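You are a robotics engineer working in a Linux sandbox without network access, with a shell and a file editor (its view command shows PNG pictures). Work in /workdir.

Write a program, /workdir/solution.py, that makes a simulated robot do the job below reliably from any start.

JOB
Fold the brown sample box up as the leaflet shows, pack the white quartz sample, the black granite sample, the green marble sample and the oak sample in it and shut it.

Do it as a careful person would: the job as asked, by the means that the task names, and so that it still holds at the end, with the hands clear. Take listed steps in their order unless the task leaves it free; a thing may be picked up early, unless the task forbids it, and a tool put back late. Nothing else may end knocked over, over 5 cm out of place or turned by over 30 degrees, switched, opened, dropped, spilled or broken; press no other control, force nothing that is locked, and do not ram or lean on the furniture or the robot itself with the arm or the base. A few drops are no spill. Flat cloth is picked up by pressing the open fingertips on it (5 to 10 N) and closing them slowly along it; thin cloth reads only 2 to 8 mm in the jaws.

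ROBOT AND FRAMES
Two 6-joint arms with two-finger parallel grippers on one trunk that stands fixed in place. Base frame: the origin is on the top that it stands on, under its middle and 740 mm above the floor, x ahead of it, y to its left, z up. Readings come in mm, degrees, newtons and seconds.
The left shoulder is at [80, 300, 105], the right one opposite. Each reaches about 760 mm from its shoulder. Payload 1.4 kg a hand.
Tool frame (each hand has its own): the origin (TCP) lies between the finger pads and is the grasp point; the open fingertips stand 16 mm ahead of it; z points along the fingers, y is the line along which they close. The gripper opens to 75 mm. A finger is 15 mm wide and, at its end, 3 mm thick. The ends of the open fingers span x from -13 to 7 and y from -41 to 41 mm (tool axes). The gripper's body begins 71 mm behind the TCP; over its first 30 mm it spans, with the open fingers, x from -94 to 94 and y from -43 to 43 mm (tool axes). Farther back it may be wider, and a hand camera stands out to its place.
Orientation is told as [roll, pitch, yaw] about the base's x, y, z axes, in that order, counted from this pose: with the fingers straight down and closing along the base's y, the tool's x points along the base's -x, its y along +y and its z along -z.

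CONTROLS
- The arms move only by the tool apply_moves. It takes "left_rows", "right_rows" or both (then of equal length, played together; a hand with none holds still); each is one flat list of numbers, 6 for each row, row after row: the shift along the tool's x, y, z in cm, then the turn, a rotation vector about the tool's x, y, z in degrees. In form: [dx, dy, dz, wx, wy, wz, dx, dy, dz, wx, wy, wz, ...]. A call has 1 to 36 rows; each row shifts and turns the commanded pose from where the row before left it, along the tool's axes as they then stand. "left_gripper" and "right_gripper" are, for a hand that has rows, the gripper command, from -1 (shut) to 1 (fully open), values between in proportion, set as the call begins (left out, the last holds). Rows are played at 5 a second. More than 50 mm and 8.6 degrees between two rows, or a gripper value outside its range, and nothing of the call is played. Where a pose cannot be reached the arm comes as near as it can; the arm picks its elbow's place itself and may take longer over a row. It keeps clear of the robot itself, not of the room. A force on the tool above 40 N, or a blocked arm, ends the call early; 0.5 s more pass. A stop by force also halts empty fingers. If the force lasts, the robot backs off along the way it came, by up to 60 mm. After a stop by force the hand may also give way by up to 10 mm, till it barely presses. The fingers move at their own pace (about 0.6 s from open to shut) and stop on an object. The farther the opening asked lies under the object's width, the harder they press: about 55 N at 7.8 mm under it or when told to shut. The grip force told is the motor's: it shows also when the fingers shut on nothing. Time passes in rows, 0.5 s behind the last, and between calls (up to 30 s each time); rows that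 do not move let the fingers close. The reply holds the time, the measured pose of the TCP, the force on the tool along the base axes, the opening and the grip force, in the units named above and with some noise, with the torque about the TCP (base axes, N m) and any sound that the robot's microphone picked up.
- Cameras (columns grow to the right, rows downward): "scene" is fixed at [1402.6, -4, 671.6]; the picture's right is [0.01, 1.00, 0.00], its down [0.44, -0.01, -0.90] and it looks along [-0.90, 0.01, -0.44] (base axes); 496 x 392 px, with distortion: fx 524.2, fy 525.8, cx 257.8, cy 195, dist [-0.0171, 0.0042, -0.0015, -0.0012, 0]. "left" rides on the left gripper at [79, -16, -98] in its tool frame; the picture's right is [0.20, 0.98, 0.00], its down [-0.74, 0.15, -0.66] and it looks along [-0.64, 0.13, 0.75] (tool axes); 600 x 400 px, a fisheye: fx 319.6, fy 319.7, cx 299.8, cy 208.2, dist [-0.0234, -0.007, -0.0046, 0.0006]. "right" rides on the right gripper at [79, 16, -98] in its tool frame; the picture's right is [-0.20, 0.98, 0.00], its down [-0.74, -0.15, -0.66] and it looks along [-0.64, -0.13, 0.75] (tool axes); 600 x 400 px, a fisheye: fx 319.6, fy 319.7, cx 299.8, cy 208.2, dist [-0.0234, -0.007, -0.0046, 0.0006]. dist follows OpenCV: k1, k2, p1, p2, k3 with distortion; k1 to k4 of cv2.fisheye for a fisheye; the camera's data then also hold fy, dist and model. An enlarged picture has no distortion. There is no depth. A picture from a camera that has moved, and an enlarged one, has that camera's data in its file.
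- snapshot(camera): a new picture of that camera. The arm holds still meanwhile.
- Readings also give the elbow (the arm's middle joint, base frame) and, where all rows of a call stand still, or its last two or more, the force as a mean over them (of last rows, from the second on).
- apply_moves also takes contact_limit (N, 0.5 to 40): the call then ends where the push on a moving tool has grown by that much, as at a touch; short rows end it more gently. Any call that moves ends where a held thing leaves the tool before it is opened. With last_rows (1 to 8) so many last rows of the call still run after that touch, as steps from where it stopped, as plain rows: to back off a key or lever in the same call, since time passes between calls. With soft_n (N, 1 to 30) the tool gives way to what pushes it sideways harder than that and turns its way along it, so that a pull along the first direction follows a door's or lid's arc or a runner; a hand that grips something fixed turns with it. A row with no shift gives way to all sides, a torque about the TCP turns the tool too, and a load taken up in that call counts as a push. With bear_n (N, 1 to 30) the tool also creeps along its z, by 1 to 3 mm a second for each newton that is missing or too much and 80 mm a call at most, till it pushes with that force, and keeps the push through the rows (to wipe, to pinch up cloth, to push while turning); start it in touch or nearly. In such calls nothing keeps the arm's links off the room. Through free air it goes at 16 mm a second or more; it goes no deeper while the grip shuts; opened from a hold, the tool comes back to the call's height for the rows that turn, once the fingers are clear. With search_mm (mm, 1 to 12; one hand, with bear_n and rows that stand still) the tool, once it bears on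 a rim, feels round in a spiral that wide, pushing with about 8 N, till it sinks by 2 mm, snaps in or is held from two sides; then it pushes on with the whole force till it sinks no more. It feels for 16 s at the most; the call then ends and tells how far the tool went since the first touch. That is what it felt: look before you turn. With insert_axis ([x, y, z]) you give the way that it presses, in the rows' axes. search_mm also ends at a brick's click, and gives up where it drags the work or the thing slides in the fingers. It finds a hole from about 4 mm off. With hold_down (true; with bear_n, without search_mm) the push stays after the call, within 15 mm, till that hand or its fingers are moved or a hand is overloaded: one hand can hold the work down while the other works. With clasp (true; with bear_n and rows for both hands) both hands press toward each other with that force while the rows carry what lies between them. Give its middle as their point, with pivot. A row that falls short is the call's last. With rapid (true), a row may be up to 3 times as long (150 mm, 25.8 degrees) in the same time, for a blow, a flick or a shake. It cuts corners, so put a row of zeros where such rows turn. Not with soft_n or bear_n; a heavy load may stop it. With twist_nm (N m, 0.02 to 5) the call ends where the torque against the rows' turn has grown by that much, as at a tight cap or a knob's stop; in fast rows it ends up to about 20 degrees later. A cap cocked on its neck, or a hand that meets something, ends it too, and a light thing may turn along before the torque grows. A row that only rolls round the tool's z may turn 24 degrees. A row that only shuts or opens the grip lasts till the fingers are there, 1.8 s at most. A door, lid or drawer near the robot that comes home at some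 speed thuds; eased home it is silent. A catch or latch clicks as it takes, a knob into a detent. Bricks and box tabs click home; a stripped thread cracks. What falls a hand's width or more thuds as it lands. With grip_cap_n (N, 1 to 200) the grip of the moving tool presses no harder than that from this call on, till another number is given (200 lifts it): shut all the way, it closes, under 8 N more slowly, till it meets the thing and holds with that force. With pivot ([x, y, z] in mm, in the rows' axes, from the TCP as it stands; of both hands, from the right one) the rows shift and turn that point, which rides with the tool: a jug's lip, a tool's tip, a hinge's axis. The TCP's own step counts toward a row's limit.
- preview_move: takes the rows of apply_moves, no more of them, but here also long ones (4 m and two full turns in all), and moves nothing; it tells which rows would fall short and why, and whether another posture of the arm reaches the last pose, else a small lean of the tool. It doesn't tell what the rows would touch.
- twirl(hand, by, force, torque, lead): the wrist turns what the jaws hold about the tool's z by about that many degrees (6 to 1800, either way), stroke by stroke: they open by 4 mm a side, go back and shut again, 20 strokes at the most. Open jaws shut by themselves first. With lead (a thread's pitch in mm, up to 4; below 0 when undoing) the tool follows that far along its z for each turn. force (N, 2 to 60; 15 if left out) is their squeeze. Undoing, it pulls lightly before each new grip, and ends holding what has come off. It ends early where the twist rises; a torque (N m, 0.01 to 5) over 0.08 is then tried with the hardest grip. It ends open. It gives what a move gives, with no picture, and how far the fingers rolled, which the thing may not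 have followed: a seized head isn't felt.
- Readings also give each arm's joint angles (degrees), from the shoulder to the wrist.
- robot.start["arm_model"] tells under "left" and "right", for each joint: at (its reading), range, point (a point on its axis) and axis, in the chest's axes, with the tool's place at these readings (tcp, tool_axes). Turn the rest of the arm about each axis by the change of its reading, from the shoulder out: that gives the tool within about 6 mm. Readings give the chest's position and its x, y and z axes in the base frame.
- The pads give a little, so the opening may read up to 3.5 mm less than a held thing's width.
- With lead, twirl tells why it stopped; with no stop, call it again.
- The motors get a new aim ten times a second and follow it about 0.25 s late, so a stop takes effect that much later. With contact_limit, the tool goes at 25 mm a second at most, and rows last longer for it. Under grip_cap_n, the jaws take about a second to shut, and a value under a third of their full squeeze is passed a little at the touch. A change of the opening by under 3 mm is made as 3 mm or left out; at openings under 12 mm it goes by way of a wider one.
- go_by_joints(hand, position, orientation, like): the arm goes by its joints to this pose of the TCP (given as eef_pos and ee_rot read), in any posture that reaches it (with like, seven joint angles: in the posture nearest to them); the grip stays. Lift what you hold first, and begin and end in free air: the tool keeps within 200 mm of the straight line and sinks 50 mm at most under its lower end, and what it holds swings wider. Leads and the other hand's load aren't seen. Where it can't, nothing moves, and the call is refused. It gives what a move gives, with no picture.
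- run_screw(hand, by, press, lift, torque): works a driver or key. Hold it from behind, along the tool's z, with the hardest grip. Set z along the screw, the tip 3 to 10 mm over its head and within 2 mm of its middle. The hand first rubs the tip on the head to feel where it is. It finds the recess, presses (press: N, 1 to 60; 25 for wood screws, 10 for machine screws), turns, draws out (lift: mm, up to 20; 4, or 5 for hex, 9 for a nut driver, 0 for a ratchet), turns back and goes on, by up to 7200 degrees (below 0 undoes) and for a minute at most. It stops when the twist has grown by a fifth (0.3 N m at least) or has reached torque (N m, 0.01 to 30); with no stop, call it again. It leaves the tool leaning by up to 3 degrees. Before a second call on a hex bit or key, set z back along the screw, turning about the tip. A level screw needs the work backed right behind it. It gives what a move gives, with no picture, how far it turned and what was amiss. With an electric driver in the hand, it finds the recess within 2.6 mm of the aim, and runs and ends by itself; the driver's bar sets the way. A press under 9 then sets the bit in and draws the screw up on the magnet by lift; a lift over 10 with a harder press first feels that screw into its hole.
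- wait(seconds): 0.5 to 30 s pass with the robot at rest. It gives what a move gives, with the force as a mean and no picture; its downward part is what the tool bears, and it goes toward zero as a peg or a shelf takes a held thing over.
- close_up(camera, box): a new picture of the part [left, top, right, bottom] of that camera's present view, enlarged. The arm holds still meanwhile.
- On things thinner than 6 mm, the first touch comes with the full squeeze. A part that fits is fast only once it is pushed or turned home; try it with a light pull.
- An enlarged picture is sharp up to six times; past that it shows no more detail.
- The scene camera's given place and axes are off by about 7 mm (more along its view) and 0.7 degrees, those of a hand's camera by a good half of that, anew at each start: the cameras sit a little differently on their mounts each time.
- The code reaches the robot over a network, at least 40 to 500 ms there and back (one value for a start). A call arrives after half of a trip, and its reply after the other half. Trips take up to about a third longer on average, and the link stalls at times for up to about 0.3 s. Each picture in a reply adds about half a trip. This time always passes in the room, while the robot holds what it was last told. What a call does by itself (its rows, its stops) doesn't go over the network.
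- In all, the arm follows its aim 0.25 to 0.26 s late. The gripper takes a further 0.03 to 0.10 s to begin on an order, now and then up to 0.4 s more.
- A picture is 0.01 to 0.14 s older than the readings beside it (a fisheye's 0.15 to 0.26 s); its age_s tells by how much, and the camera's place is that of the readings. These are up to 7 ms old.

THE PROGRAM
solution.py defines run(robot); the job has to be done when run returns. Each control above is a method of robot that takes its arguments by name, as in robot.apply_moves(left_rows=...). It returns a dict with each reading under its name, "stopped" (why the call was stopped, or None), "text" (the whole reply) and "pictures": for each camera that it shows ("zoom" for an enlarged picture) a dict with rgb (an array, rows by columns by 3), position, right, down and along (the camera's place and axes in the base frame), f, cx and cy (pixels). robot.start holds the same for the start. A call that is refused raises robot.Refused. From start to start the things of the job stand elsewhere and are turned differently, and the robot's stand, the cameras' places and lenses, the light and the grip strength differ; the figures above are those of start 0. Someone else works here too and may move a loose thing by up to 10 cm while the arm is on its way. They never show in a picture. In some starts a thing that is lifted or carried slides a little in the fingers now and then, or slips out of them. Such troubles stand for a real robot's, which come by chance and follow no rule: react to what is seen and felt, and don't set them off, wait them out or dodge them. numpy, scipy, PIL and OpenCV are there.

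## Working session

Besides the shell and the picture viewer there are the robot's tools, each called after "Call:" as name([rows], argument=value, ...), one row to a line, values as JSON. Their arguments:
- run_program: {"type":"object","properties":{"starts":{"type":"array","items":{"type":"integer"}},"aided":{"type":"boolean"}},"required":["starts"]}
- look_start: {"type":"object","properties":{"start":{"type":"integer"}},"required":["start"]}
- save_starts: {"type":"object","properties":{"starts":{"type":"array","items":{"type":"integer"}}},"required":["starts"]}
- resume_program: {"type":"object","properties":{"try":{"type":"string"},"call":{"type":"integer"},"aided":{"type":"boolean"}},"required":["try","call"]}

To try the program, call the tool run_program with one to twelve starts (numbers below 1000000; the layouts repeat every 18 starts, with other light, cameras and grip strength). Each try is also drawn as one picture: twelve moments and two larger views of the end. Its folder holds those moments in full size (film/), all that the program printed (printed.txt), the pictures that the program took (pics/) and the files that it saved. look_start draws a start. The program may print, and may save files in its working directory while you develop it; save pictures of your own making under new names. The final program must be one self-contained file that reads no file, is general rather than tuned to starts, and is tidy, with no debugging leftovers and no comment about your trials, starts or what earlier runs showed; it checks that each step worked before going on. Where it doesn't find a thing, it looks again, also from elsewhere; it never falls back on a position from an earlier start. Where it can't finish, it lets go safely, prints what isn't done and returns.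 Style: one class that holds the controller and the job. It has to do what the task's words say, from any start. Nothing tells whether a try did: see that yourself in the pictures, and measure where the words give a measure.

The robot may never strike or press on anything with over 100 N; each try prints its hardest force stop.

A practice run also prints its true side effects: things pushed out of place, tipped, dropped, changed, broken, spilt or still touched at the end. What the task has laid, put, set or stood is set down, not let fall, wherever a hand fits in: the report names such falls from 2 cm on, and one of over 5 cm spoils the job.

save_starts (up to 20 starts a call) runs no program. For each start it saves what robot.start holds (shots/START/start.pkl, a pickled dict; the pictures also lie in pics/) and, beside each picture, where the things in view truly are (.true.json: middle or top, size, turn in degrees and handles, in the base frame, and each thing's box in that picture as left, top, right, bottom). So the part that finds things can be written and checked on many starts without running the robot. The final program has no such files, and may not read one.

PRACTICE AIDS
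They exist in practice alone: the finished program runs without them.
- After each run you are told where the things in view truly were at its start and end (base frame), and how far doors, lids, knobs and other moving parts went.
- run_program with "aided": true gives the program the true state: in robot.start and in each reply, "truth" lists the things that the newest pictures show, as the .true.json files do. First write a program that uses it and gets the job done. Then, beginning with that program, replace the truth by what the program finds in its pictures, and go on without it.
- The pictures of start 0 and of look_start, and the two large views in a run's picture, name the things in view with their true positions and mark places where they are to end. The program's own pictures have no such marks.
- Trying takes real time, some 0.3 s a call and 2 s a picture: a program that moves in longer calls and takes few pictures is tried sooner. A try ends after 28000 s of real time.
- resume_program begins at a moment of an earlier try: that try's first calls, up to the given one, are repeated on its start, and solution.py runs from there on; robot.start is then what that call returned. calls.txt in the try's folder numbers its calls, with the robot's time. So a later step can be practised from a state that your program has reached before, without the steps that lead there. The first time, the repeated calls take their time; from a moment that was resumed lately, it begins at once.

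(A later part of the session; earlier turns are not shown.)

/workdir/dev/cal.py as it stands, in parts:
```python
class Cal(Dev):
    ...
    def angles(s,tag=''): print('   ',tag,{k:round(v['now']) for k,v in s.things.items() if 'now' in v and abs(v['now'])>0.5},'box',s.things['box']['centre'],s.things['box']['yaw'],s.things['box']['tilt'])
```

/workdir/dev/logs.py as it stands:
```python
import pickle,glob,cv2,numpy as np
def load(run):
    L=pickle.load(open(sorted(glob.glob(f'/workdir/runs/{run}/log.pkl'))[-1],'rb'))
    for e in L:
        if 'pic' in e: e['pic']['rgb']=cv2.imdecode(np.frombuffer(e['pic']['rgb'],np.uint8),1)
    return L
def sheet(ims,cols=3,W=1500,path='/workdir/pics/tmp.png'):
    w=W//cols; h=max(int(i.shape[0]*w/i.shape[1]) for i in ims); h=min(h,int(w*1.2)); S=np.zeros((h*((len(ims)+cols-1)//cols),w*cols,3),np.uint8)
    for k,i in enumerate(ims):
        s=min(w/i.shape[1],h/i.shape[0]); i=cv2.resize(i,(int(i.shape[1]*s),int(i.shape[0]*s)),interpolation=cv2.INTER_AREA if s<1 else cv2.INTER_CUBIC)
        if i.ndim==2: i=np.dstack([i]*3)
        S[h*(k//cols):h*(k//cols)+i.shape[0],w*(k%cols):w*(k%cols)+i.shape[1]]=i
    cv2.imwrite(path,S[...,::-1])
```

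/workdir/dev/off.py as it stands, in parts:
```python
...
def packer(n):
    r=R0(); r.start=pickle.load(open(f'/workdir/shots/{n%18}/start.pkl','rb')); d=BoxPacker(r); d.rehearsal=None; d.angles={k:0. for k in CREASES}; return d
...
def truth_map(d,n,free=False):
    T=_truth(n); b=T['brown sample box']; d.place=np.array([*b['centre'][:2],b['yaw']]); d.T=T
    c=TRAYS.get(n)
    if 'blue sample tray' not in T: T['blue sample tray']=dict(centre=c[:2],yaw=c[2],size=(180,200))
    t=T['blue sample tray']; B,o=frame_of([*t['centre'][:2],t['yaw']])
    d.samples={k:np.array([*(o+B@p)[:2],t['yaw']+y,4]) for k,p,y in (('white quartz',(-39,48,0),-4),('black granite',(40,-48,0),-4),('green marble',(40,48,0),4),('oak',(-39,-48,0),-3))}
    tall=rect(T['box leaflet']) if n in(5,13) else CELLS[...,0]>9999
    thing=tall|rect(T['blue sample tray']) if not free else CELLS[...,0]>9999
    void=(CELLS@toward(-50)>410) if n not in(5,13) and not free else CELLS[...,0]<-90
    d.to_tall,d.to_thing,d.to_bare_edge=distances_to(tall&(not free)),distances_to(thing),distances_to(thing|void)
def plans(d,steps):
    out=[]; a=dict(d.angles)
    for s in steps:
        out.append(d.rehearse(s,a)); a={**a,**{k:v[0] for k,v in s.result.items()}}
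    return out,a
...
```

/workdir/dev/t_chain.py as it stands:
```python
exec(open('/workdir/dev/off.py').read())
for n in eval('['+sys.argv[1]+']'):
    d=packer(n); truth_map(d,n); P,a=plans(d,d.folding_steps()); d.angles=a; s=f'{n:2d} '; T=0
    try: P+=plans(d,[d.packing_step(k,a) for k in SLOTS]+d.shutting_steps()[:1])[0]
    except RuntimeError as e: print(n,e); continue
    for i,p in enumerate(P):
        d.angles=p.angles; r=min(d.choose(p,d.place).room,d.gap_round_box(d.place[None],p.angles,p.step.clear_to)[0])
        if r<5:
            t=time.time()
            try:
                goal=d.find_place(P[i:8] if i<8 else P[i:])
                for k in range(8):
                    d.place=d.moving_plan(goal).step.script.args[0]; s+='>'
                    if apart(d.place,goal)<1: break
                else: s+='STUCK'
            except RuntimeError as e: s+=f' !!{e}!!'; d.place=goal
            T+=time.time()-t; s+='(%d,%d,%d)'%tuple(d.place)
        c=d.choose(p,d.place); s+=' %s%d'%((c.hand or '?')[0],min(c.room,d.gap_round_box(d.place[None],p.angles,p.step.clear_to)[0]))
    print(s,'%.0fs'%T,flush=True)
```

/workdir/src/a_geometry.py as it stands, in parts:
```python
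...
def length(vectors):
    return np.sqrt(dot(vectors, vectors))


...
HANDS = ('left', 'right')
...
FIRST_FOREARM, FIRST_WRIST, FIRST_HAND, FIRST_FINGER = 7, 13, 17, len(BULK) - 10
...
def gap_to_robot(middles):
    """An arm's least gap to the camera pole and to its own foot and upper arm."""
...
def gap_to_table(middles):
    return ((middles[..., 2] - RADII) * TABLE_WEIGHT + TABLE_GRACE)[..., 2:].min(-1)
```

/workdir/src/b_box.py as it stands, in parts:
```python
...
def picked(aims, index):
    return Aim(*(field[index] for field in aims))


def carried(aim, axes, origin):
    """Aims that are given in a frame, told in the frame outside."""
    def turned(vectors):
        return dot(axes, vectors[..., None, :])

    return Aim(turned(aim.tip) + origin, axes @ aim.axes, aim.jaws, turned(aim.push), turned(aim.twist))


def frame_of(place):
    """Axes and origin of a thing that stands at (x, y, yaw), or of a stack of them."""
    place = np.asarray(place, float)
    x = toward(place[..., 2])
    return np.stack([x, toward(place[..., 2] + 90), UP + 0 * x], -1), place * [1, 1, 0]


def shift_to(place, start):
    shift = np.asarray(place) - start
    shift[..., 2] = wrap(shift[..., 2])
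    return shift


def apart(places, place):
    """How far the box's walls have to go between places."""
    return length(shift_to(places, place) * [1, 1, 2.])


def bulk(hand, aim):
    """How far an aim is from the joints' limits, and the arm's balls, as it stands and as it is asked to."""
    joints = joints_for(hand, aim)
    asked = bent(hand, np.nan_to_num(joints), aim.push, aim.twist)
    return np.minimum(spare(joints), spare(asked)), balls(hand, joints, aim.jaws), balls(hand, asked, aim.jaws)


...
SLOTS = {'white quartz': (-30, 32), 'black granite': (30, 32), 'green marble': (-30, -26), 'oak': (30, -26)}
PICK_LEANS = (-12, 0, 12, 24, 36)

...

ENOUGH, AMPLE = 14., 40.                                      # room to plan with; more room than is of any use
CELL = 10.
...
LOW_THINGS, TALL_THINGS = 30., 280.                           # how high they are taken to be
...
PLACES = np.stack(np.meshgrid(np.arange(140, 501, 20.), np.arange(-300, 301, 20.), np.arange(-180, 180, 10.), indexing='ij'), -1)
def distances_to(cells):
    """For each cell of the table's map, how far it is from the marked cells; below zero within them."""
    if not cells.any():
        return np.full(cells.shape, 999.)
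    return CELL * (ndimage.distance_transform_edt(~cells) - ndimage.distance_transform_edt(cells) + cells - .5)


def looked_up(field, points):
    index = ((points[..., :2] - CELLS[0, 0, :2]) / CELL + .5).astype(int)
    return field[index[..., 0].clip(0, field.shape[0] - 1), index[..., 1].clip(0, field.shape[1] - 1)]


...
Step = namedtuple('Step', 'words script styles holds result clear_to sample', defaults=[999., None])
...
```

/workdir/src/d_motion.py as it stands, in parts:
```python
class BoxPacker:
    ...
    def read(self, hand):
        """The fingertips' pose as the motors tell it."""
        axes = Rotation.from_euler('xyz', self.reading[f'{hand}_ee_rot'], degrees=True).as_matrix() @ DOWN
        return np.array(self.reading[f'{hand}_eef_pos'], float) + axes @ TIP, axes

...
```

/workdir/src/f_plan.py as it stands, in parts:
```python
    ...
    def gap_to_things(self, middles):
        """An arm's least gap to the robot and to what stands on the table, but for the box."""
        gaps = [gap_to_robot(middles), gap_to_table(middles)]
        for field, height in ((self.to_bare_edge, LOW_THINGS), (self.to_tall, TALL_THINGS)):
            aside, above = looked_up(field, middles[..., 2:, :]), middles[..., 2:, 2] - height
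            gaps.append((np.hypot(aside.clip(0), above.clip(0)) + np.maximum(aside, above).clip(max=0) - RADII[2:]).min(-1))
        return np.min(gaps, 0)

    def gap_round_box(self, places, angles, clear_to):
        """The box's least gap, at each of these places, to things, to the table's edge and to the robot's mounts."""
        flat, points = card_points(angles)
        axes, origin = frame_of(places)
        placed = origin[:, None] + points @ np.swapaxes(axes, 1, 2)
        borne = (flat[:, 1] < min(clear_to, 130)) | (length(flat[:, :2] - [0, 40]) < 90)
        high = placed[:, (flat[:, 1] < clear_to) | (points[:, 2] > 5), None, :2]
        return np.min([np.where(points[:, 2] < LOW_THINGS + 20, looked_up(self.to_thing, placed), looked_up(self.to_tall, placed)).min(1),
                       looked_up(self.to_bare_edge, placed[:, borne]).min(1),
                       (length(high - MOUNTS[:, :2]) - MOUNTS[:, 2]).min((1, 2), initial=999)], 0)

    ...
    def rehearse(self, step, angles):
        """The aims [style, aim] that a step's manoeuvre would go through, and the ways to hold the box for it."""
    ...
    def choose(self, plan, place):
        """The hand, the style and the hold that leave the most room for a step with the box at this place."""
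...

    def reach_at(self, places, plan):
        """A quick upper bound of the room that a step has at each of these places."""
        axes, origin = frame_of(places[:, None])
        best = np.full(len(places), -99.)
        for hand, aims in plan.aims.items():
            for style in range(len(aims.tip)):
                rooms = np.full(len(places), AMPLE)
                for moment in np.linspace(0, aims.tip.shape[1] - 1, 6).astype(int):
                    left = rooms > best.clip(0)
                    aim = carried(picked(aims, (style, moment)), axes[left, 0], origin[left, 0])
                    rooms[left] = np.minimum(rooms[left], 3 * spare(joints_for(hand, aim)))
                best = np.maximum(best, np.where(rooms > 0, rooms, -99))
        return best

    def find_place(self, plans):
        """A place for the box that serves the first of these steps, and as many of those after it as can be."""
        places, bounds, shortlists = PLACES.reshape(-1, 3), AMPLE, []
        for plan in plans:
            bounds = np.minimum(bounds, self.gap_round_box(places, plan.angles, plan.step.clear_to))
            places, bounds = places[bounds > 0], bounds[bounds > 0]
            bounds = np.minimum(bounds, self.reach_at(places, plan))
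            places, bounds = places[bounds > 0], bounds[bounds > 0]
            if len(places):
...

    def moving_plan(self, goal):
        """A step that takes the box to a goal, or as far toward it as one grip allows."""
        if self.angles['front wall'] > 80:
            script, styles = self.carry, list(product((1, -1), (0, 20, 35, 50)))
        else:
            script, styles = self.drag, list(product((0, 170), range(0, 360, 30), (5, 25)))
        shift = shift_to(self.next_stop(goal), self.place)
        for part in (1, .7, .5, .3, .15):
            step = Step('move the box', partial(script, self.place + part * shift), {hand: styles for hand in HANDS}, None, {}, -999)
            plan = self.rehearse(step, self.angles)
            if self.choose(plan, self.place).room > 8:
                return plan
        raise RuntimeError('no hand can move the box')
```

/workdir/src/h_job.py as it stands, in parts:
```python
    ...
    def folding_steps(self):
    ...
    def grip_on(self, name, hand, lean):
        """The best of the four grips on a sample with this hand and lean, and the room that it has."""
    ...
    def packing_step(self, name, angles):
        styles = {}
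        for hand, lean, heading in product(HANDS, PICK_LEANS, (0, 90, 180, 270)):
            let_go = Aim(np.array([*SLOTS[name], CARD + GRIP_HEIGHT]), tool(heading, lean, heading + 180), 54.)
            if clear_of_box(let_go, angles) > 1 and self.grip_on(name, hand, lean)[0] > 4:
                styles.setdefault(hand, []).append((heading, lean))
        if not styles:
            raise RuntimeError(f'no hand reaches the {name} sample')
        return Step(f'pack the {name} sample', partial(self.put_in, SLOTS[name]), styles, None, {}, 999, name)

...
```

```bash
cd /workdir; python3 - <<'E'
s=open('src/f_plan.py').read()
i=s.index('    def find_place(self, plans):')
s=s[:i]+'''    def moving_plan(self, goal):
        if self.angles['front wall'] > 80:
            script, styles = self.carry, list(product((1, -1), (0, 20, 35, 50)))
        else:
            script, styles = self.drag, list(product((0, 170), range(0, 360, 45), (5, 25)))
        step = Step('move the box', partial(script, goal), {hand: styles for hand in HANDS}, None, {}, -999)
        return self.rehearse(step, self.angles)

    def slides_freely(self, goal):
        gaps = self.gap_round_box(self.place + shift_to(goal, self.place) * np.linspace(0, 1, 25)[:, None], self.angles, -999)
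        return gaps.min() > min(gaps[0] - 2, 5)

    def steps_to_places(self):
        """For each place, how many steps of the grid the box has to be slid to get there."""
        free = self.gap_round_box(PLACES.reshape(-1, 3), self.angles, -999).reshape(PLACES.shape[:3]) > 7
        free[free] = self.reach_at(PLACES[free], self.moving_plan(self.place), 1) > 15
        steps = np.where(free, apart(PLACES, self.place) / 20, 999)
        seeds = [index for index in np.argsort(steps, None)[:60] if self.slides_freely(PLACES.reshape(-1, 3)[index])]
        steps.flat[np.setdiff1d(np.arange(steps.size), seeds)] = 999
        stride = length(np.indices((3, 3, 3)).T - 1.)
        for _ in range(70):
            steps = np.where(free, ndimage.grey_erosion(np.pad(steps, [(0, 0), (0, 0), (1, 1)], 'wrap'), structure=-stride)[..., 1:-1], 999)
        return steps

    def find_place(self, plans):
        """A place for the box that serves the first of these steps, and as many of those after it as can be."""
        steps, shortlists = self.steps_to_places(), []
        kept, bounds = np.flatnonzero(steps < 999), AMPLE
        places = PLACES.reshape(-1, 3)
        for plan in plans:
            bounds = np.minimum(bounds, self.gap_round_box(places[kept], plan.angles, plan.step.clear_to))
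            kept, bounds = kept[bounds > 0], bounds[bounds > 0]
            bounds = np.minimum(bounds, self.reach_at(places[kept], plan))
            kept, bounds = kept[bounds > 0], bounds[bounds > 0]
            if not len(kept):
                break
            shortlists.append((places[kept], bounds, bounds.clip(max=ENOUGH + 8) - steps.flat[kept] / 4))
        best = 0, None
        for count, (places, bounds, hopes) in reversed(list(enumerate(shortlists, 1))):
            for _ in range(60 if count > 1 else 400):
                index = hopes.argmax()
                if hopes[index] < -50:
                    break
                room = bounds[index]
                for plan in reversed(plans[:count]):
                    room = min(room, self.choose(plan, places[index]).room)
                    if room < 0:
                        break
                if room >= ENOUGH:
                    return places[index]
                best = max(best, (room + count, places[index]), key=lambda option: option[0]) if room > 0 else best
                hopes -= (ENOUGH - room) / 2 * np.exp(-(apart(places, places[index]) / 50) ** 2)
                hopes[index] = -99
        if best[1] is None:
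            raise RuntimeError(f'there is no room to {plans[0].step.words}')
        return best[1]

    def move_toward(self, goal):
        """A plan that slides the box to a goal, or as far along the way there as one grip allows."""
        steps, way = self.steps_to_places(), [goal]
        while True:
            gaps = apart(PLACES, way[-1])
            before = np.where(gaps < 36, steps + .99 * gaps / 20, 999)
            before[gaps < 1] = 999
            if before.min() >= min(steps[gaps < 1].min() + .01, 999):
                break
            way.append(PLACES.reshape(-1, 3)[before.argmin()])
        for least in (ENOUGH, 3):
            for stop in way:
                if apart(stop, self.place) > min(30, apart(goal, self.place) - 1) and self.slides_freely(stop):
                    plan = self.moving_plan(stop)
                    if self.choose(plan, self.place).room >= least:
                        return plan
        raise RuntimeError('no hand can move the box')
'''
s=s.replace("def reach_at(self, places, plan):","def reach_at(self, places, plan, moments=6):").replace("aims.tip.shape[1] - 1, 6)","aims.tip.shape[1] - 1, moments)")
open('src/f_plan.py','w').write(s)
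s=open('src/h_job.py').read()
s=s.replace("and self.grip_on(name, hand, lean)[0] > 4:","and max(self.grip_on(name, hand, lean + more)[0] for more in (0, 12)) > 4:")
open('src/h_job.py','w').write(s)
s=open('src/b_box.py').read()
s=s.replace("PICK_LEANS = (-12, 0, 12, 24, 36)","PICK_LEANS = (-12, 0, 12, 24)")
open('src/b_box.py','w').write(s)
s=open('dev/t_chain.py').read()
s=s.replace("d.moving_plan(goal)","d.move_toward(goal)")
open('dev/t_chain.py','w').write(s)
E
(OMP_NUM_THREADS=1 timeout 560 python3 dev/t_chain.py 3,8,15,5,0,1,2,4,6 > /tmp/a.txt 2>&1 & OMP_NUM_THREADS=1 timeout 560 python3 dev/t_chain.py 9,16,13,7,10,11,12,14,17 > /tmp/b.txt 2>&1; wait); cat /tmp/a.txt /tmp/b.txt
```

```text
 3 >> !!no hand can move the box!!(260,200,80) r15 l23 l18 r23 l23>>(180,80,-10) l22 r17 r15>>(480,300,130) l23 r37 r21>(240,140,-180) r26 r23 r17 l39 l39 l39 l39 l19 37s
 8 >(200,-80,60) r19 l16 r23>>> !!no hand can move the box!!(180,100,130) r23 l16> !!no hand can move the box!!(220,200,0) l21 r16 r16>>(220,100,-170) r22 r25>(260,100,170) r23 r23 r23 r15 r16 l23 l23 l23 l12 39s
15 >(200,-80,50) r15 l11 r25>> !!no hand can move the box!!(280,-80,-120) r14 r17>>>>(200,-60,70) l23 r16 r28>>(200,-200,-70) l14>>(220,-180,-10) l23 l23 l17 l23 !!no hand can move the box!!(160,60,-140) r31 l31 l31 l31 l31 l18 38s
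 5 >> !!no hand can move the box!!(300,40,110) r23>(320,-20,80) l14 r23 r21> !!no hand can move the box!!(400,0,-110) r19 r22>>>>(480,-140,0) r22 r18>(500,-60,50) r35 l40> !!no hand can move the box!!(460,80,150) r40 r19 r23 r26 r26 r26 l23 !!no hand can move the box!!(380,-100,40) r23 r23 55s
 0 >(200,-40,80) r15 l19 r29 r20 l29 l11 r14 r20>(240,-140,-10) l21 l21 l37 l19 l37 l21 l37 l37 l37 l37 r18 13s
 1 >(260,-40,50) r23 l16 r23>>>(260,20,-160) r21 l17 r25 l17 l14 r29>(220,120,-180) r40 r22 r24 r29 l14 l40 l40 l40 l40 l21 18s
 2 >(200,-60,70) r19 l21 r32 r5>(180,-120,40) r23 l14>(180,-40,10) r14 r24>>(200,120,-170) r20 r21 r6 r19 r21 r21 l21 l21 l21 l21 l11 25s
 4  r9 l8 r9>(300,20,20) l25 r23 l18 r18 r24>>>(300,100,-180) r20 r31 r18 r21 r28 r31 l31 l31 l31 l31 l31 9s
 6 >(200,-80,50) r15 l17 r25>>>(240,-80,-110) r27 r19 r12>(220,-80,-160) l15 l31>>(480,20,120) l22 r23 r16 r23 r23 l23 r23 l23 r23 l23>>(280,-140,30) r21 24s
 9 >(200,-80,60) r19 l18 r23> !!no hand can move the box!!(200,20,150) r26 l21 !!no hand can move the box!!(220,-40,60) l27 r19 r22>(240,140,-170) r21 r40 r21 r19 r27 r31 l40 l40 l40 l40 l22 19s
16 >(200,-80,50) r15 l17 r25>(260,-60,90) r20>(200,-80,50) r29 l18>(240,-40,60) r23 r20>>(500,20,120) l17 r17 r17 r17 r17 l17>>> !!no hand can move the box!!(160,20,-160) l23 l23 l23 r23 l23 30s
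13 >>>(260,-140,90) r12>(240,-200,110) l8>(340,-160,100) r25>(280,-100,50) l16>(200,-100,10) r23>>(260,-180,90) l18 r18 r24>>(480,-300,40) r23 l23>>(260,-120,30) l14 l24>(340,-180,60) r23 l15 r23 r23 r23 r23>(260,-140,30) r17 51s
 7 >(220,-60,80) r25 l18 r22 r15 l12 l5 r20 r22>>(480,20,120) l15 r15 r15 r15 r15 l15 r15 l15 r15 l15>>(320,-120,30) r23 15s
10 >>(220,-60,70) r25 l21 r25 r7>(260,20,30) r20 l25 r14 r25>>(240,140,-170) r21 r23 r21 r19 r27 r31 l31 l31 l31 l31 l22 15s
11 >(200,-80,50) r15 l17 r25>>>(240,-80,-110) r27 r19 r12>(180,-80,-170) l17 l15>> !!no hand can move the box!!(500,20,120) l17 r17 r17 r17 r17 l17>>>(220,-140,10) l40 l40 l40 l40 r14 32s
12 >(220,-80,70) r17 l17 r17 r11 r17>(300,-60,140) l23 l19 l20>(460,100,140) l22 r23 r23 r15 r23 l20 r23 l23 l23 l23 l18 15s
14 >(200,-40,80) r15 l19 r29 r20 l21 l11 r14 r20>(240,140,-170) r21 r40 r21 r19 r27 r31 l40 l40 l40 l40 l22 10s
17 >(200,-40,80) r15 l19 r26 r20 l21 l11 r14 r20>(240,140,-170) r21 r31 r21 r19 r27 r31 l31 l31 l31 l31 l22 9s
```

```bash
cd /workdir; cat dev/t_why.py; cat > dev/t_g.py <<'E'
exec(open('/workdir/dev/off.py').read())
for free in (True,False):
    d=packer(6); truth_map(d,6,free); P,a=plans(d,d.folding_steps())
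    for pl in ((280,-58,74),(260,-60,70),(240,-60,75),(220,-60,80),(240,-80,80),(240,-100,80),(260,-100,90),(240,-120,60)):
        pl=np.array(pl,float)
        print(free,pl,[(round(d.choose(p,pl).room),round(d.gap_round_box(pl[None],p.angles,p.step.clear_to)[0])) for p in P[:8]])
print([p.step.words for p in P[:8]])
E
OMP_NUM_THREADS=1 python3 dev/t_g.py
```

```text
exec(open('/workdir/dev/off.py').read())
d=packer(0); truth_map(d,0,True); P,a=plans(d,d.folding_steps()); d.angles=a; P+=plans(d,d.shutting_steps())[0]
def why(p,pl):
    print('==',p.step.words,pl); c=d.choose(p,pl); print(round(c.room),c.hand,c.style,c.hold and c.hold.axes[-1][:,2])
    for h,A in p.aims.items():
        for i,st in enumerate(p.step.styles[h]):
            w=carried(picked(A,i),*frame_of(pl)); r,s,k=bulk(h,w)
            if r.min()<-12: continue
            q=inverse(h,w.tip,w.axes); j=r.argmin()
            print(h,st,'reach %.0f at %d'%(r.min(),j),q[j].round(),'things %.0f at %d'%(d.gap_to_things(s).min(),d.gap_to_things(s).argmin()),'robot %.0f at %d'%(gap_to_robot(k).min()+5,gap_to_robot(k).argmin()), 'table %.0f'%gap_to_table(s).min())
            if c.hold and h==c.hand and st==c.style:
                hk=bulk(OTHER[h],carried(bearing(c.hold,max(A.push[0]*[1,1,0],key=length)),*frame_of(pl))); print('  hold reach',hk[0],d.gap_to_things(hk[1]),'\n  arms',gap_between_arms(k,hk[2][-1]).round(),'\n  ',gap_between_arms(s,hk[1][-1]).round())
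if __name__=='__main__':
  for i in (1,4,5,6,7): why(P[i],(280,-55,74))
  why(P[14],(376,-28,144))
True [280. -58.  74.] [(30, 68), (20, 96), (40, 96), (34, 96), (-15, 106), (24, 106), (1, 106), (24, 106)]
True [260. -60.  70.] [(30, 58), (21, 93), (40, 93), (23, 93), (4, 94), (24, 94), (18, 94), (32, 94)]
True [240. -60.  75.] [(30, 41), (20, 73), (40, 73), (30, 73), (23, 73), (24, 73), (19, 73), (27, 73)]
True [220. -60.  80.] [(30, 25), (18, 55), (33, 55), (15, 55), (28, 55), (6, 55), (20, 55), (22, 55)]
True [240. -80.  80.] [(17, 20), (16, 47), (40, 47), (2, 47), (20, 57), (9, 57), (19, 57), (26, 57)]
True [ 240. -100.   80.] [(22, 4), (14, 29), (40, 29), (-15, 29), (31, 40), (1, 40), (20, 40), (20, 40)]
True [ 260. -100.   90.] [(30, 27), (12, 36), (40, 36), (-1, 36), (21, 45), (13, 45), (4, 45), (32, 45)]
True [ 240. -120.   60.] [(29, 14), (15, 49), (40, 49), (9, 49), (22, 53), (24, 53), (20, 53), (32, 53)]
False [280. -58.  74.] [(22, -5), (6, -5), (0, -5), (34, -5), (-15, -5), (9, -5), (1, -5), (24, 23)]
False [260. -60.  70.] [(21, 5), (14, 5), (12, 5), (23, 5), (4, 5), (15, 5), (14, 5), (26, 31)]
False [240. -60.  75.] [(12, 27), (-4, 27), (18, 27), (30, 27), (23, 27), (24, 27), (19, 27), (27, 45)]
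False [220. -60.  80.] [(30, 25), (8, 40), (22, 40), (15, 40), (12, 40), (6, 40), (20, 40), (22, 55)]
False [240. -80.  80.] [(17, 15), (15, 15), (2, 15), (2, 15), (20, 15), (9, 15), (19, 15), (26, 31)]
False [ 240. -100.   80.] [(22, -5), (14, -5), (0, -5), (-15, -5), (31, -5), (1, -5), (19, -5), (20, 17)]
False [ 260. -100.   90.] [(17, -5), (-13, -5), (0, -5), (-1, -5), (21, -5), (13, -5), (4, -5), (32, 17)]
False [ 240. -120.   60.] [(29, -27), (15, -27), (2, -27), (9, -27), (22, -27), (18, -27), (-15, -27), (25, -5)]
['fold the left side up', 'fold the right side up', 'fold the left front ear in', 'fold the left back ear in', 'fold the right front ear in', 'fold the right back ear in', 'fold the front wall up', 'lock the front wall']
```

```bash
cd /workdir; python3 - <<'E'
s=open('src/f_plan.py').read()
s=s.replace("""        gaps = [gap_to_robot(middles), gap_to_table(middles)]
        for field, height in ((self.to_bare_edge, LOW_THINGS), (self.to_tall, TALL_THINGS)):""","""        tips = middles[..., FIRST_FINGER:FIRST_FINGER + 2, :]
        gaps = [gap_to_robot(middles), gap_to_table(middles), np.where(tips[..., 2] < 16, looked_up(self.to_void, tips), 999).min(-1)]
        for field, height in ((self.to_thing, LOW_THINGS), (self.to_tall, TALL_THINGS)):""")
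s=s.replace("""        borne = (flat[:, 1] < min(clear_to, 130)) | (length(flat[:, :2] - [0, 40]) < 90)
""","""        borne = length(flat[:, :2] - [0, 10]) < 120
""").replace("looked_up(self.to_bare_edge, placed[:, borne])","looked_up(self.to_void, placed[:, borne])")
open('src/f_plan.py','w').write(s)
s=open('dev/off.py').read()
s=s.replace("d.to_tall,d.to_thing,d.to_bare_edge=distances_to(tall&(not free)),distances_to(thing),distances_to(thing|void)","d.to_tall,d.to_thing,d.to_void=distances_to(tall&(not free)),distances_to(thing),distances_to(void)")
open('dev/off.py','w').write(s)
s=open('dev/t_chain.py').read()
s=s.replace("except RuntimeError as e: s+=f' !!{e}!!'; d.place=goal","except RuntimeError as e: s+=f' !!{e} at {d.place} step {i}!!'; d.place=goal")
open('dev/t_chain.py','w').write(s)
E
(OMP_NUM_THREADS=1 timeout 560 python3 dev/t_chain.py 3,8,15,5,0,1,2,4,6 > /tmp/a.txt 2>&1 & OMP_NUM_THREADS=1 timeout 560 python3 dev/t_chain.py 9,16,13,7,10,11,12,14,17 > /tmp/b.txt 2>&1; wait); cat /tmp/a.txt /tmp/b.txt
```

```text
 3 > !!no hand can move the box at [180. -40. 100.] step 0!!(260,200,80) r15 l23 l18 r23 l23>>>(300,140,-20) l23 r23 r22>>(480,300,130) l23 r37 r21>(240,140,-180) r26 r23 r17 l39 l39 l39 l39 l19 36s
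 8 >(200,-80,60) r19 l16 r37>>> !!no hand can move the box at [180. -80. 140.] step 3!!(180,100,130) r23 l16> !!no hand can move the box at [140.  80. 110.] step 5!!(220,200,0) l21 r16 r16>>(220,100,-170) r22 r25>(260,100,170) r23 r23 r23 r15 r16 l23 l23 l23 l12 39s
15 >(200,-80,50) r15 l11 r25>> !!no hand can move the box at [ 220. -140.  110.] step 3!!(280,-100,-130) r23 r16 r23>(180,-20,-170) l21 l25>>(200,-200,-70) l14>>(220,-180,-10) l23 l23 l17 l23>(240,-180,20) l15 l15 l15 l15 l15 r15 32s
 5 >> !!no hand can move the box at [440. -20. -40.] step 0!!(300,40,110) r23>(320,-20,80) l14 r23 r21> !!no hand can move the box at [ 420. -100.   30.] step 4!!(400,0,-110) r19 r22>>>>(480,-140,0) r22 r18>(500,-60,50) r35 l40> !!no hand can move the box at [480. -40.  90.] step 10!!(460,80,150) r40 r19 r23 r26 r26 r26 l23 !!no hand can move the box at [460.  80. 150.] step 17!!(380,-100,40) r23 r23 49s
 0 >(280,-40,80) r26 l17 r40 r31>(180,0,-10) r22 l22 r21 r20>(240,-140,-10) l21 l21 l37 l19 l37 l21 l37 l37 l37 l37 r22 16s
 1  r9 l9 r31 r28>(160,60,20) r24 l17 r26>(260,60,20) r23>> !!no hand can move the box at [240.  80. 150.] step 8!!(240,140,-170) r21 r37 r21 r19 r27 r31 l32 l37 l37 l37 l22 9s
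 2  r5>>(200,-60,80) l18 r32 r12>(200,-60,30) r23 l18>(180,80,-10) r17 r15> !!no hand can move the box at [180.  80.  50.] step 8!!(200,120,-170) r20 r21 r6 r19 r21 r21 l21 l21 l21 l21 l11 26s
 4  r13 l8 r39>(260,-140,0) l22 r23 r23>(200,40,-20) r23 r28>>(300,100,-180) r20 r31 r18 r21 r28 r31 l31 l31 l31 l31 l31 9s
 6  r17 l19 r40 r5 r30 l23 r20 r19>>(480,40,140) l15 r15 r15 r15 r15 l15 r15 l15 l15 l15 l15 2s
 9 >(200,-40,80) r15 l19 r29 r20 l21 l11 r14 r20>(240,140,-170) r21 r40 r21 r19 r27 r31 l40 l40 l40 l40 l22 10s
16 >(200,-80,50) r15 l17 r25>>>>(240,-80,-110) r27 r19 r27>>>>(160,20,20) r14 r15>>>(500,20,130) l23 r23 r23 r15 r23 l23>>(340,-40,-180) l25 l25 l25 l25 l25 29s
13 >>>(260,-140,90) r12>(240,-200,110) l8>(340,-160,100) r25>(280,-100,50) l16>(200,-100,10) r23>>(260,-180,90) l18 r18 r24>>(480,-300,40) r23 l23>>(260,-120,30) l14 l24>(340,-180,60) r23 l15 r23 r23 r23 r23>(260,-140,30) r17 49s
 7 >(240,-80,70) r30 l19 r40 r19 r27 l23 r20 r19>(480,0,130) l19 r23 r23 r23 r23 l23 r23 l23 r23 l23> !!no hand can move the box at [420. -40. 130.] step 18!!(340,-20,170) l26 9s
10  r14>(280,-100,-90) r21 l16>(300,-80,-130) r23 r18 r31>(240,-20,-160) l15 l26>(240,140,-170) r21 r23 r21 r19 r27 r31 l31 l31 l31 l31 l22 15s
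11 >(280,-100,80) r30 l14 r40>>>(300,-80,-130) r23 r18 r31>(220,0,-160) l23 l23 r7> !!no hand can move the box at [ 240.  -20. -170.] step 9!!(500,20,130) r23 r23 r15 r23 l23>>(240,-160,20) l31 l31 l31 l31 r22 34s
12 >>> !!no hand can move the box at [ 140. -240.  -20.] step 0!!(320,-80,-80) l17 r17 l23 l23 r18 r23>> !!no hand can move the box at [ 240. -140.  170.] step 6!!(260,-60,130) l19 l18>(480,20,140) l16 r23 r23 r23 r23 l23 r23 l23 l23 r23 l23 11s
14 >(240,-80,70) r30 l19 r40 r19 r19 l23 r20 r19>(240,140,-170) r21 r40 r21 r19 r27 r31 l40 l40 l40 l40 l22 7s
17 >(200,-40,80) r15 l19 r26 r20 l21 l11 r14 r20>(240,140,-170) r21 r31 r21 r19 r27 r31 l31 l31 l31 l31 l22 9s
```

```bash
cd /workdir; cat > dev/t_g.py <<'E'
exec(open('/workdir/dev/off.py').read())
def dbg(n,i,at,goal):
    d=packer(n); truth_map(d,n); P,a=plans(d,d.folding_steps()); d.angles=P[i].angles if i<len(P) else a; d.place=np.array(at,float); goal=np.array(goal,float)
    steps, way = d.steps_to_places(), [goal]
    while True:
        gaps = apart(PLACES, way[-1])
        before = np.where(gaps < 36, steps + .99 * gaps / 20, 999)
        before[gaps < 1] = 999
        if before.min() >= min(steps[gaps < 1].min() + .01, 999): break
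        way.append(PLACES.reshape(-1, 3)[before.argmin()])
    print(n,at,goal,'here',d.choose(d.moving_plan(d.place),d.place)[:3])
    for w in way[::-1][:6]:
        p=d.moving_plan(w); print('  ',w,steps[apart(PLACES,w)<1],d.slides_freely(w),d.choose(p,d.place)[:3])
    p=d.moving_plan(way[-2] if len(way)>1 else way[-1])
    for h,A in p.aims.items():
        for k,st in enumerate(p.step.styles[h][:8]):
            w=carried(picked(A,k),*frame_of(d.place)); r,s,kk=bulk(h,w)
            if r.min()>-5: print('     ',h,st,'reach %.0f things %.0f robot %.0f table %.0f'%(r.min(),d.gap_to_things(s).min(),gap_to_robot(s).min(),gap_to_table(s).min()))
dbg(1,8,(240,80,150),(240,140,-170))
dbg(2,8,(180,80,50),(200,120,-170))
dbg(3,0,(180,-40,100),(260,200,80))
dbg(12,6,(240,-140,170),(260,-60,130))
dbg(11,9,(240,-20,-170),(500,20,130))
E
OMP_NUM_THREADS=1 python3 dev/t_g.py
```

```text
1 (240, 80, 150) [ 240.  140. -170.] here (np.float64(40.0), 'left', (1, 0))
   [240.  80. 150.] [0.] True (np.float64(40.0), 'left', (1, 0))
   [240. 100. 160.] [1.4] False (np.float64(40.0), 'left', (1, 0))
   [240. 100. 170.] [2.4] False (np.float64(40.0), 'left', (1, 0))
   [ 240.  120. -180.] [3.8] False (np.float64(40.0), 'left', (1, 0))
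   [ 240.  140. -170.] [5.2] False (np.float64(40.0), 'left', (1, 0))
      left (1, 0) reach 21 things 49 robot 64 table 100
      left (1, 20) reach 36 things 40 robot 40 table 84
      left (1, 35) reach 22 things 27 robot 27 table 51
      left (1, 50) reach 9 things 15 robot 20 table 15
2 (180, 80, 50) [ 200.  120. -170.] here (np.float64(40.0), 'left', (1, 0))
   [180.  80.  50.] [0.] True (np.float64(40.0), 'left', (1, 0))
   [180.  80.  60.] [1.] False (np.float64(40.0), 'left', (1, 0))
   [180.  80.  70.] [2.] False (np.float64(40.0), 'right', (-1, 35))
   [180.  80.  80.] [3.] False (np.float64(40.0), 'right', (-1, 35))
   [180.  80.  90.] [4.] False (np.float64(34.8191573624046), 'right', (-1, 35))
   [180.  80. 100.] [5.] False (np.float64(25.055512754639892), 'right', (-1, 35))
      left (1, 0) reach 20 things 47 robot 108 table 100
      left (1, 20) reach 23 things 46 robot 136 table 84
      left (1, 35) reach 23 things 22 robot 162 table 51
      left (1, 50) reach 17 things -9 robot 166 table 15
      left (-1, 0) reach 8 things 50 robot 124 table 100
      left (-1, 20) reach -4 things 70 robot 112 table 84
      right (-1, 0) reach 11 things 50 robot 95 table 100
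      right (-1, 20) reach 40 things 70 robot 81 table 84
      right (-1, 35) reach 46 things 51 robot 77 table 51
      right (-1, 50) reach 29 things 15 robot 75 table 15
3 (180, -40, 100) [260. 200.  80.] here (np.float64(40.0), 'left', (0, 135, 5))
   [180. -40. 100.] [0.] True (np.float64(40.0), 'left', (0, 135, 5))
   [180. -20. 100.] [1.] False (np.float64(40.0), 'left', (0, 135, 5))
   [180.   0. 100.] [2.] False (np.float64(40.0), 'left', (0, 135, 5))
   [180.  20.  90.] [3.4] False (np.float64(40.0), 'left', (0, 135, 5))
   [180.  40.  90.] [4.4] False (np.float64(40.0), 'left', (0, 135, 5))
   [180.  60.  80.] [5.8] False (np.float64(40.0), 'left', (0, 135, 5))
      left (0, 90, 5) reach 15 things 41 robot 41 table 66
      left (0, 90, 25) reach 7 things 51 robot 80 table 54
      left (0, 135, 5) reach 18 things 65 robot 65 table 66
      left (0, 135, 25) reach 32 things 54 robot 76 table 54
      right (0, 0, 5) reach 22 things 66 robot 73 table 66
      right (0, 0, 25) reach 39 things 54 robot 78 table 54
      right (0, 45, 5) reach 20 things 42 robot 42 table 66
      right (0, 45, 25) reach 21 things 54 robot 77 table 54
      right (0, 90, 5) reach -3 things 41 robot 41 table 66
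12 (240, -140, 170) [260. -60. 130.] here (np.float64(40.0), 'left', (0, 135, 25))
   [ 240. -140.  170.] [0.] True (np.float64(40.0), 'left', (0, 135, 25))
   [ 260. -120.  160.] [1.7] False (np.float64(40.0), 'left', (0, 135, 25))
   [ 260. -100.  150.] [3.1] False (np.float64(40.0), 'left', (0, 135, 25))
   [260. -80. 140.] [4.6] False (np.float64(40.0), 'left', (0, 90, 25))
   [260. -60. 130.] [6.] False (np.float64(40.0), 'left', (0, 90, 25))
      left (0, 45, 5) reach 10 things 66 robot 90 table 66
      left (0, 45, 25) reach 11 things 54 robot 114 table 54
      left (0, 90, 25) reach 28 things 54 robot 116 table 54
      left (0, 135, 25) reach 37 things 54 robot 94 table 54
      right (0, 135, 5) reach 16 things 66 robot 124 table 66
      right (0, 135, 25) reach 1 things 54 robot 116 table 54
11 (240, -20, -170) [500.  20. 130.] here (np.float64(40.0), 'left', (1, 0))
   [ 240.  -20. -170.] [0.] True (np.float64(40.0), 'left', (1, 0))
   [ 260.  -40. -180.] [1.7] False (np.float64(40.0), 'left', (1, 0))
   [ 280.  -40. -180.] [2.7] False (np.float64(35.857053529046794), 'right', (1, 20))
   [ 300.  -40. -180.] [3.7] False (np.float64(24.577589328840816), 'left', (1, 20))
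   [ 320.  -40. -180.] [4.7] False (np.float64(17.284271247461902), 'right', (1, 35))
   [340. -40. 170.] [6.1] False (np.float64(9.0), 'left', (1, 0))
      left (1, 0) reach 18 things 41 robot 67 table 100
      left (1, 20) reach 26 things 32 robot 32 table 84
      left (1, 35) reach 28 things 15 robot 15 table 51
      left (1, 50) reach 26 things 7 robot 7 table 15
      right (1, 0) reach 13 things 41 robot 70 table 100
      right (1, 20) reach 26 things 36 robot 36 table 84
      right (1, 35) reach 34 things 20 robot 20 table 51
      right (1, 50) reach 40 things 12 robot 12 table 15
      right (-1, 0) reach -4 things 32 robot 102 table 100
```

```bash
cd /workdir; python3 - <<'E'
s=open('src/f_plan.py').read()
s=s.replace("return gaps.min() > min(gaps[0] - 2, 5)","return gaps.min() > min(gaps[0] - 6, 0)")
i=s.index("            shortlists.append((places[kept]"); j=s.index("    def move_toward")
s=s[:i]+'''            shortlists.append((places[kept], bounds, 2 * len(shortlists) - steps.flat[kept] / 8))
        best, found = -99, None
        for count, (places, bounds, merits) in reversed(list(enumerate(shortlists, 1))):
            order, hopes = list(plans[:count]), bounds.clip(max=ENOUGH + 4) + merits
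            for _ in range(150 if count > 1 else 400):
                hopes[bounds.clip(max=ENOUGH) + merits < best + .5] = -99
                index = hopes.argmax()
                if hopes[index] <= -99:
                    break
                room, least = min(bounds[index], ENOUGH), max(best - merits[index], LEAST)
                for turn, plan in enumerate(order):
                    room = min(room, self.choose(plan, places[index]).room)
                    if room <= least:
                        order.insert(0, order.pop(turn))
                        break
                else:
                    best, found = room + merits[index], places[index]
                hopes -= (ENOUGH - room) / 2 * np.exp(-(apart(places, places[index]) / 50) ** 2)
                hopes[index] = -99
        if found is None:
            raise RuntimeError(f'there is no room to {plans[0].step.words}')
        return found

'''+s[j:]
open('src/f_plan.py','w').write(s)
s=open('src/b_box.py').read()
s=s.replace("ENOUGH, AMPLE = 14., 40.                                      # room to plan with; more room than is of any use","LEAST, ENOUGH, AMPLE = 3., 14., 40.                           # room to make do with, to plan with, of no more use")
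open('src/b_box.py','w').write(s)
s=open('src/f_plan.py').read()
s=s.replace("for least in (ENOUGH, 3):","for least in (ENOUGH, LEAST):")
open('src/f_plan.py','w').write(s)
s=open('dev/t_chain.py').read()
s=s.replace("if r<5:","if r<LEAST:")
open('dev/t_chain.py','w').write(s)
E
(OMP_NUM_THREADS=1 timeout 570 python3 dev/t_chain.py 3,8,15,5,0,1,2,4,6 > /tmp/a.txt 2>&1 & OMP_NUM_THREADS=1 timeout 570 python3 dev/t_chain.py 9,16,13,7,10,11,12,14,17 > /tmp/b.txt 2>&1; wait); cat /tmp/a.txt /tmp/b.txt
```

```text
 3 >>>(260,200,80) r15 l23 l18 r23 l23>(260,160,170) r21 l23 l23>(260,120,-180) r11 r9 r17 r17 r15 r15 l15 l15 l15 l15 l15 16s
 8 >(260,-120,60) r24 l14 r40 r10>(200,-120,60) r18 l23 r17 r26>(200,140,-170) r11 r11 r11 r11 r11 r11 l11 l11 l11 l11 l8 16s
15 >(220,-100,60) r19 l10 r40 r7 r23 l23 r17 r24>>(160,120,-160) r13 r13>> !!no hand can move the box at [ 160.    0. -100.] step 10!!(300,-160,40) l17 l17 r17 l17 l17 l17 r17 l17>(240,-160,20) r22 14s
 5  l3>(300,20,-80) r16 l31>(240,-20,-90) l17 r17 r4>>>(480,-140,0) r22 r18>(500,-80,70) r17 l24 l11 l10 r3 l25 r40 r40 r40>(420,-140,40) r23 r15 34s
 0 >(280,-80,80) r30 l14 r40 r18 l15 l23>(220,-20,110) l15 l20>(220,140,-170) r19 r29 r21 r21 r29 r29 l29 l29 l29 l29 l13 10s
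 1  r9 l9 r31 r28>(280,-40,40) r18 l31 r15 r26>>(240,140,-170) r21 r37 r21 r19 r27 r31 l32 l37 l37 l37 l22 5s
 2  r5 l4 r5 r5 l5 r5>(240,-120,80) r20 r19>>(200,140,-170) r11 r11 r11 r11 r11 r11 l11 l11 l11 l11 l8 4s
 4  r13 l8 r39>(300,20,20) l25 r23 l18 r18 r24>(380,-60,40) r13 l15 l15 l15 r15 l15 l15 l15 l15 l15 r13 5s
 6  r17 l19 r40 r5 r30 l23 r20 r19>>(480,40,140) l15 r15 r15 r15 r15 l15 r15 l15 l15 l15 l15 2s
 9 >(300,-100,60) r17 l13 r40 r34>(200,-20,80) l19 l23 r14 r27>(220,-140,-10) l15 l21 l29 l21 l29 r23 l29 l29 l29 l29 r13 16s
16 >(240,-100,60) r26 l16 r40 l16 r33 l19 r5 r29>(500,20,130) l23 r23 r23 r15 r23 l23>>(340,-40,-180) l25 l25 l25 l25 l25 11s
13 >>(260,-140,90) r12>(240,-160,120) l6 r15>(280,-120,50) l19>(300,-140,50) r16>(260,-200,100) l15 r15 r15>>(480,-300,40) r23 l23>>(260,-140,30) l15 l18>(340,-140,70) r22 l33 r40 r33 r40 r40>(280,-180,30) r18 49s
 7 >(240,-100,60) r30 l16 r40 l16 r33 l23 r5 r29>(480,0,130) l19 r23 r23 r23 r23 l23 r23 l23 r23 l23>(460,0,140) l15 10s
10  r14>(200,-40,80) l15 r29 r20 l19 l11 r14 r20>(220,140,-170) r19 r29 r21 r21 r29 r22 l29 l29 l29 l29 l13 16s
11 >(280,-80,60) r22 l15 r40 r22 r14 l26>(260,-60,60) r22 r18>(500,20,130) l19 r23 r23 r15 r23 l23>>(360,-40,170) l23 r23 l23 l23 l23 16s
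12 >(280,-80,90) r25 l12 r40 r20 l21 l18>(300,-80,140) l18 l19>(460,80,140) l18 r37 r37 r16 r33 l37 r37 l31 l36 l37 l21 12s
14 >(240,-80,60) r30 l18 r40 l18 r36 l19 r23 r27>(240,140,-170) r21 r40 r21 r19 r27 r31 l40 l40 l40 l40 l22 10s
17 >(260,-80,60) r30 l16 r40 l10 r19 l22 r9 r20>(240,140,-170) r21 r31 r21 r19 r27 r31 l31 l31 l31 l31 l22 12s
```

```bash
cd /workdir; python3 - <<'E'
import sys; sys.path.insert(0,'dev')
from logs import *
L=load('060_start3')
sheet([e['pic']['rgb'] for e in L[:9]],3,1650)
E
```

```text
(no output)
```

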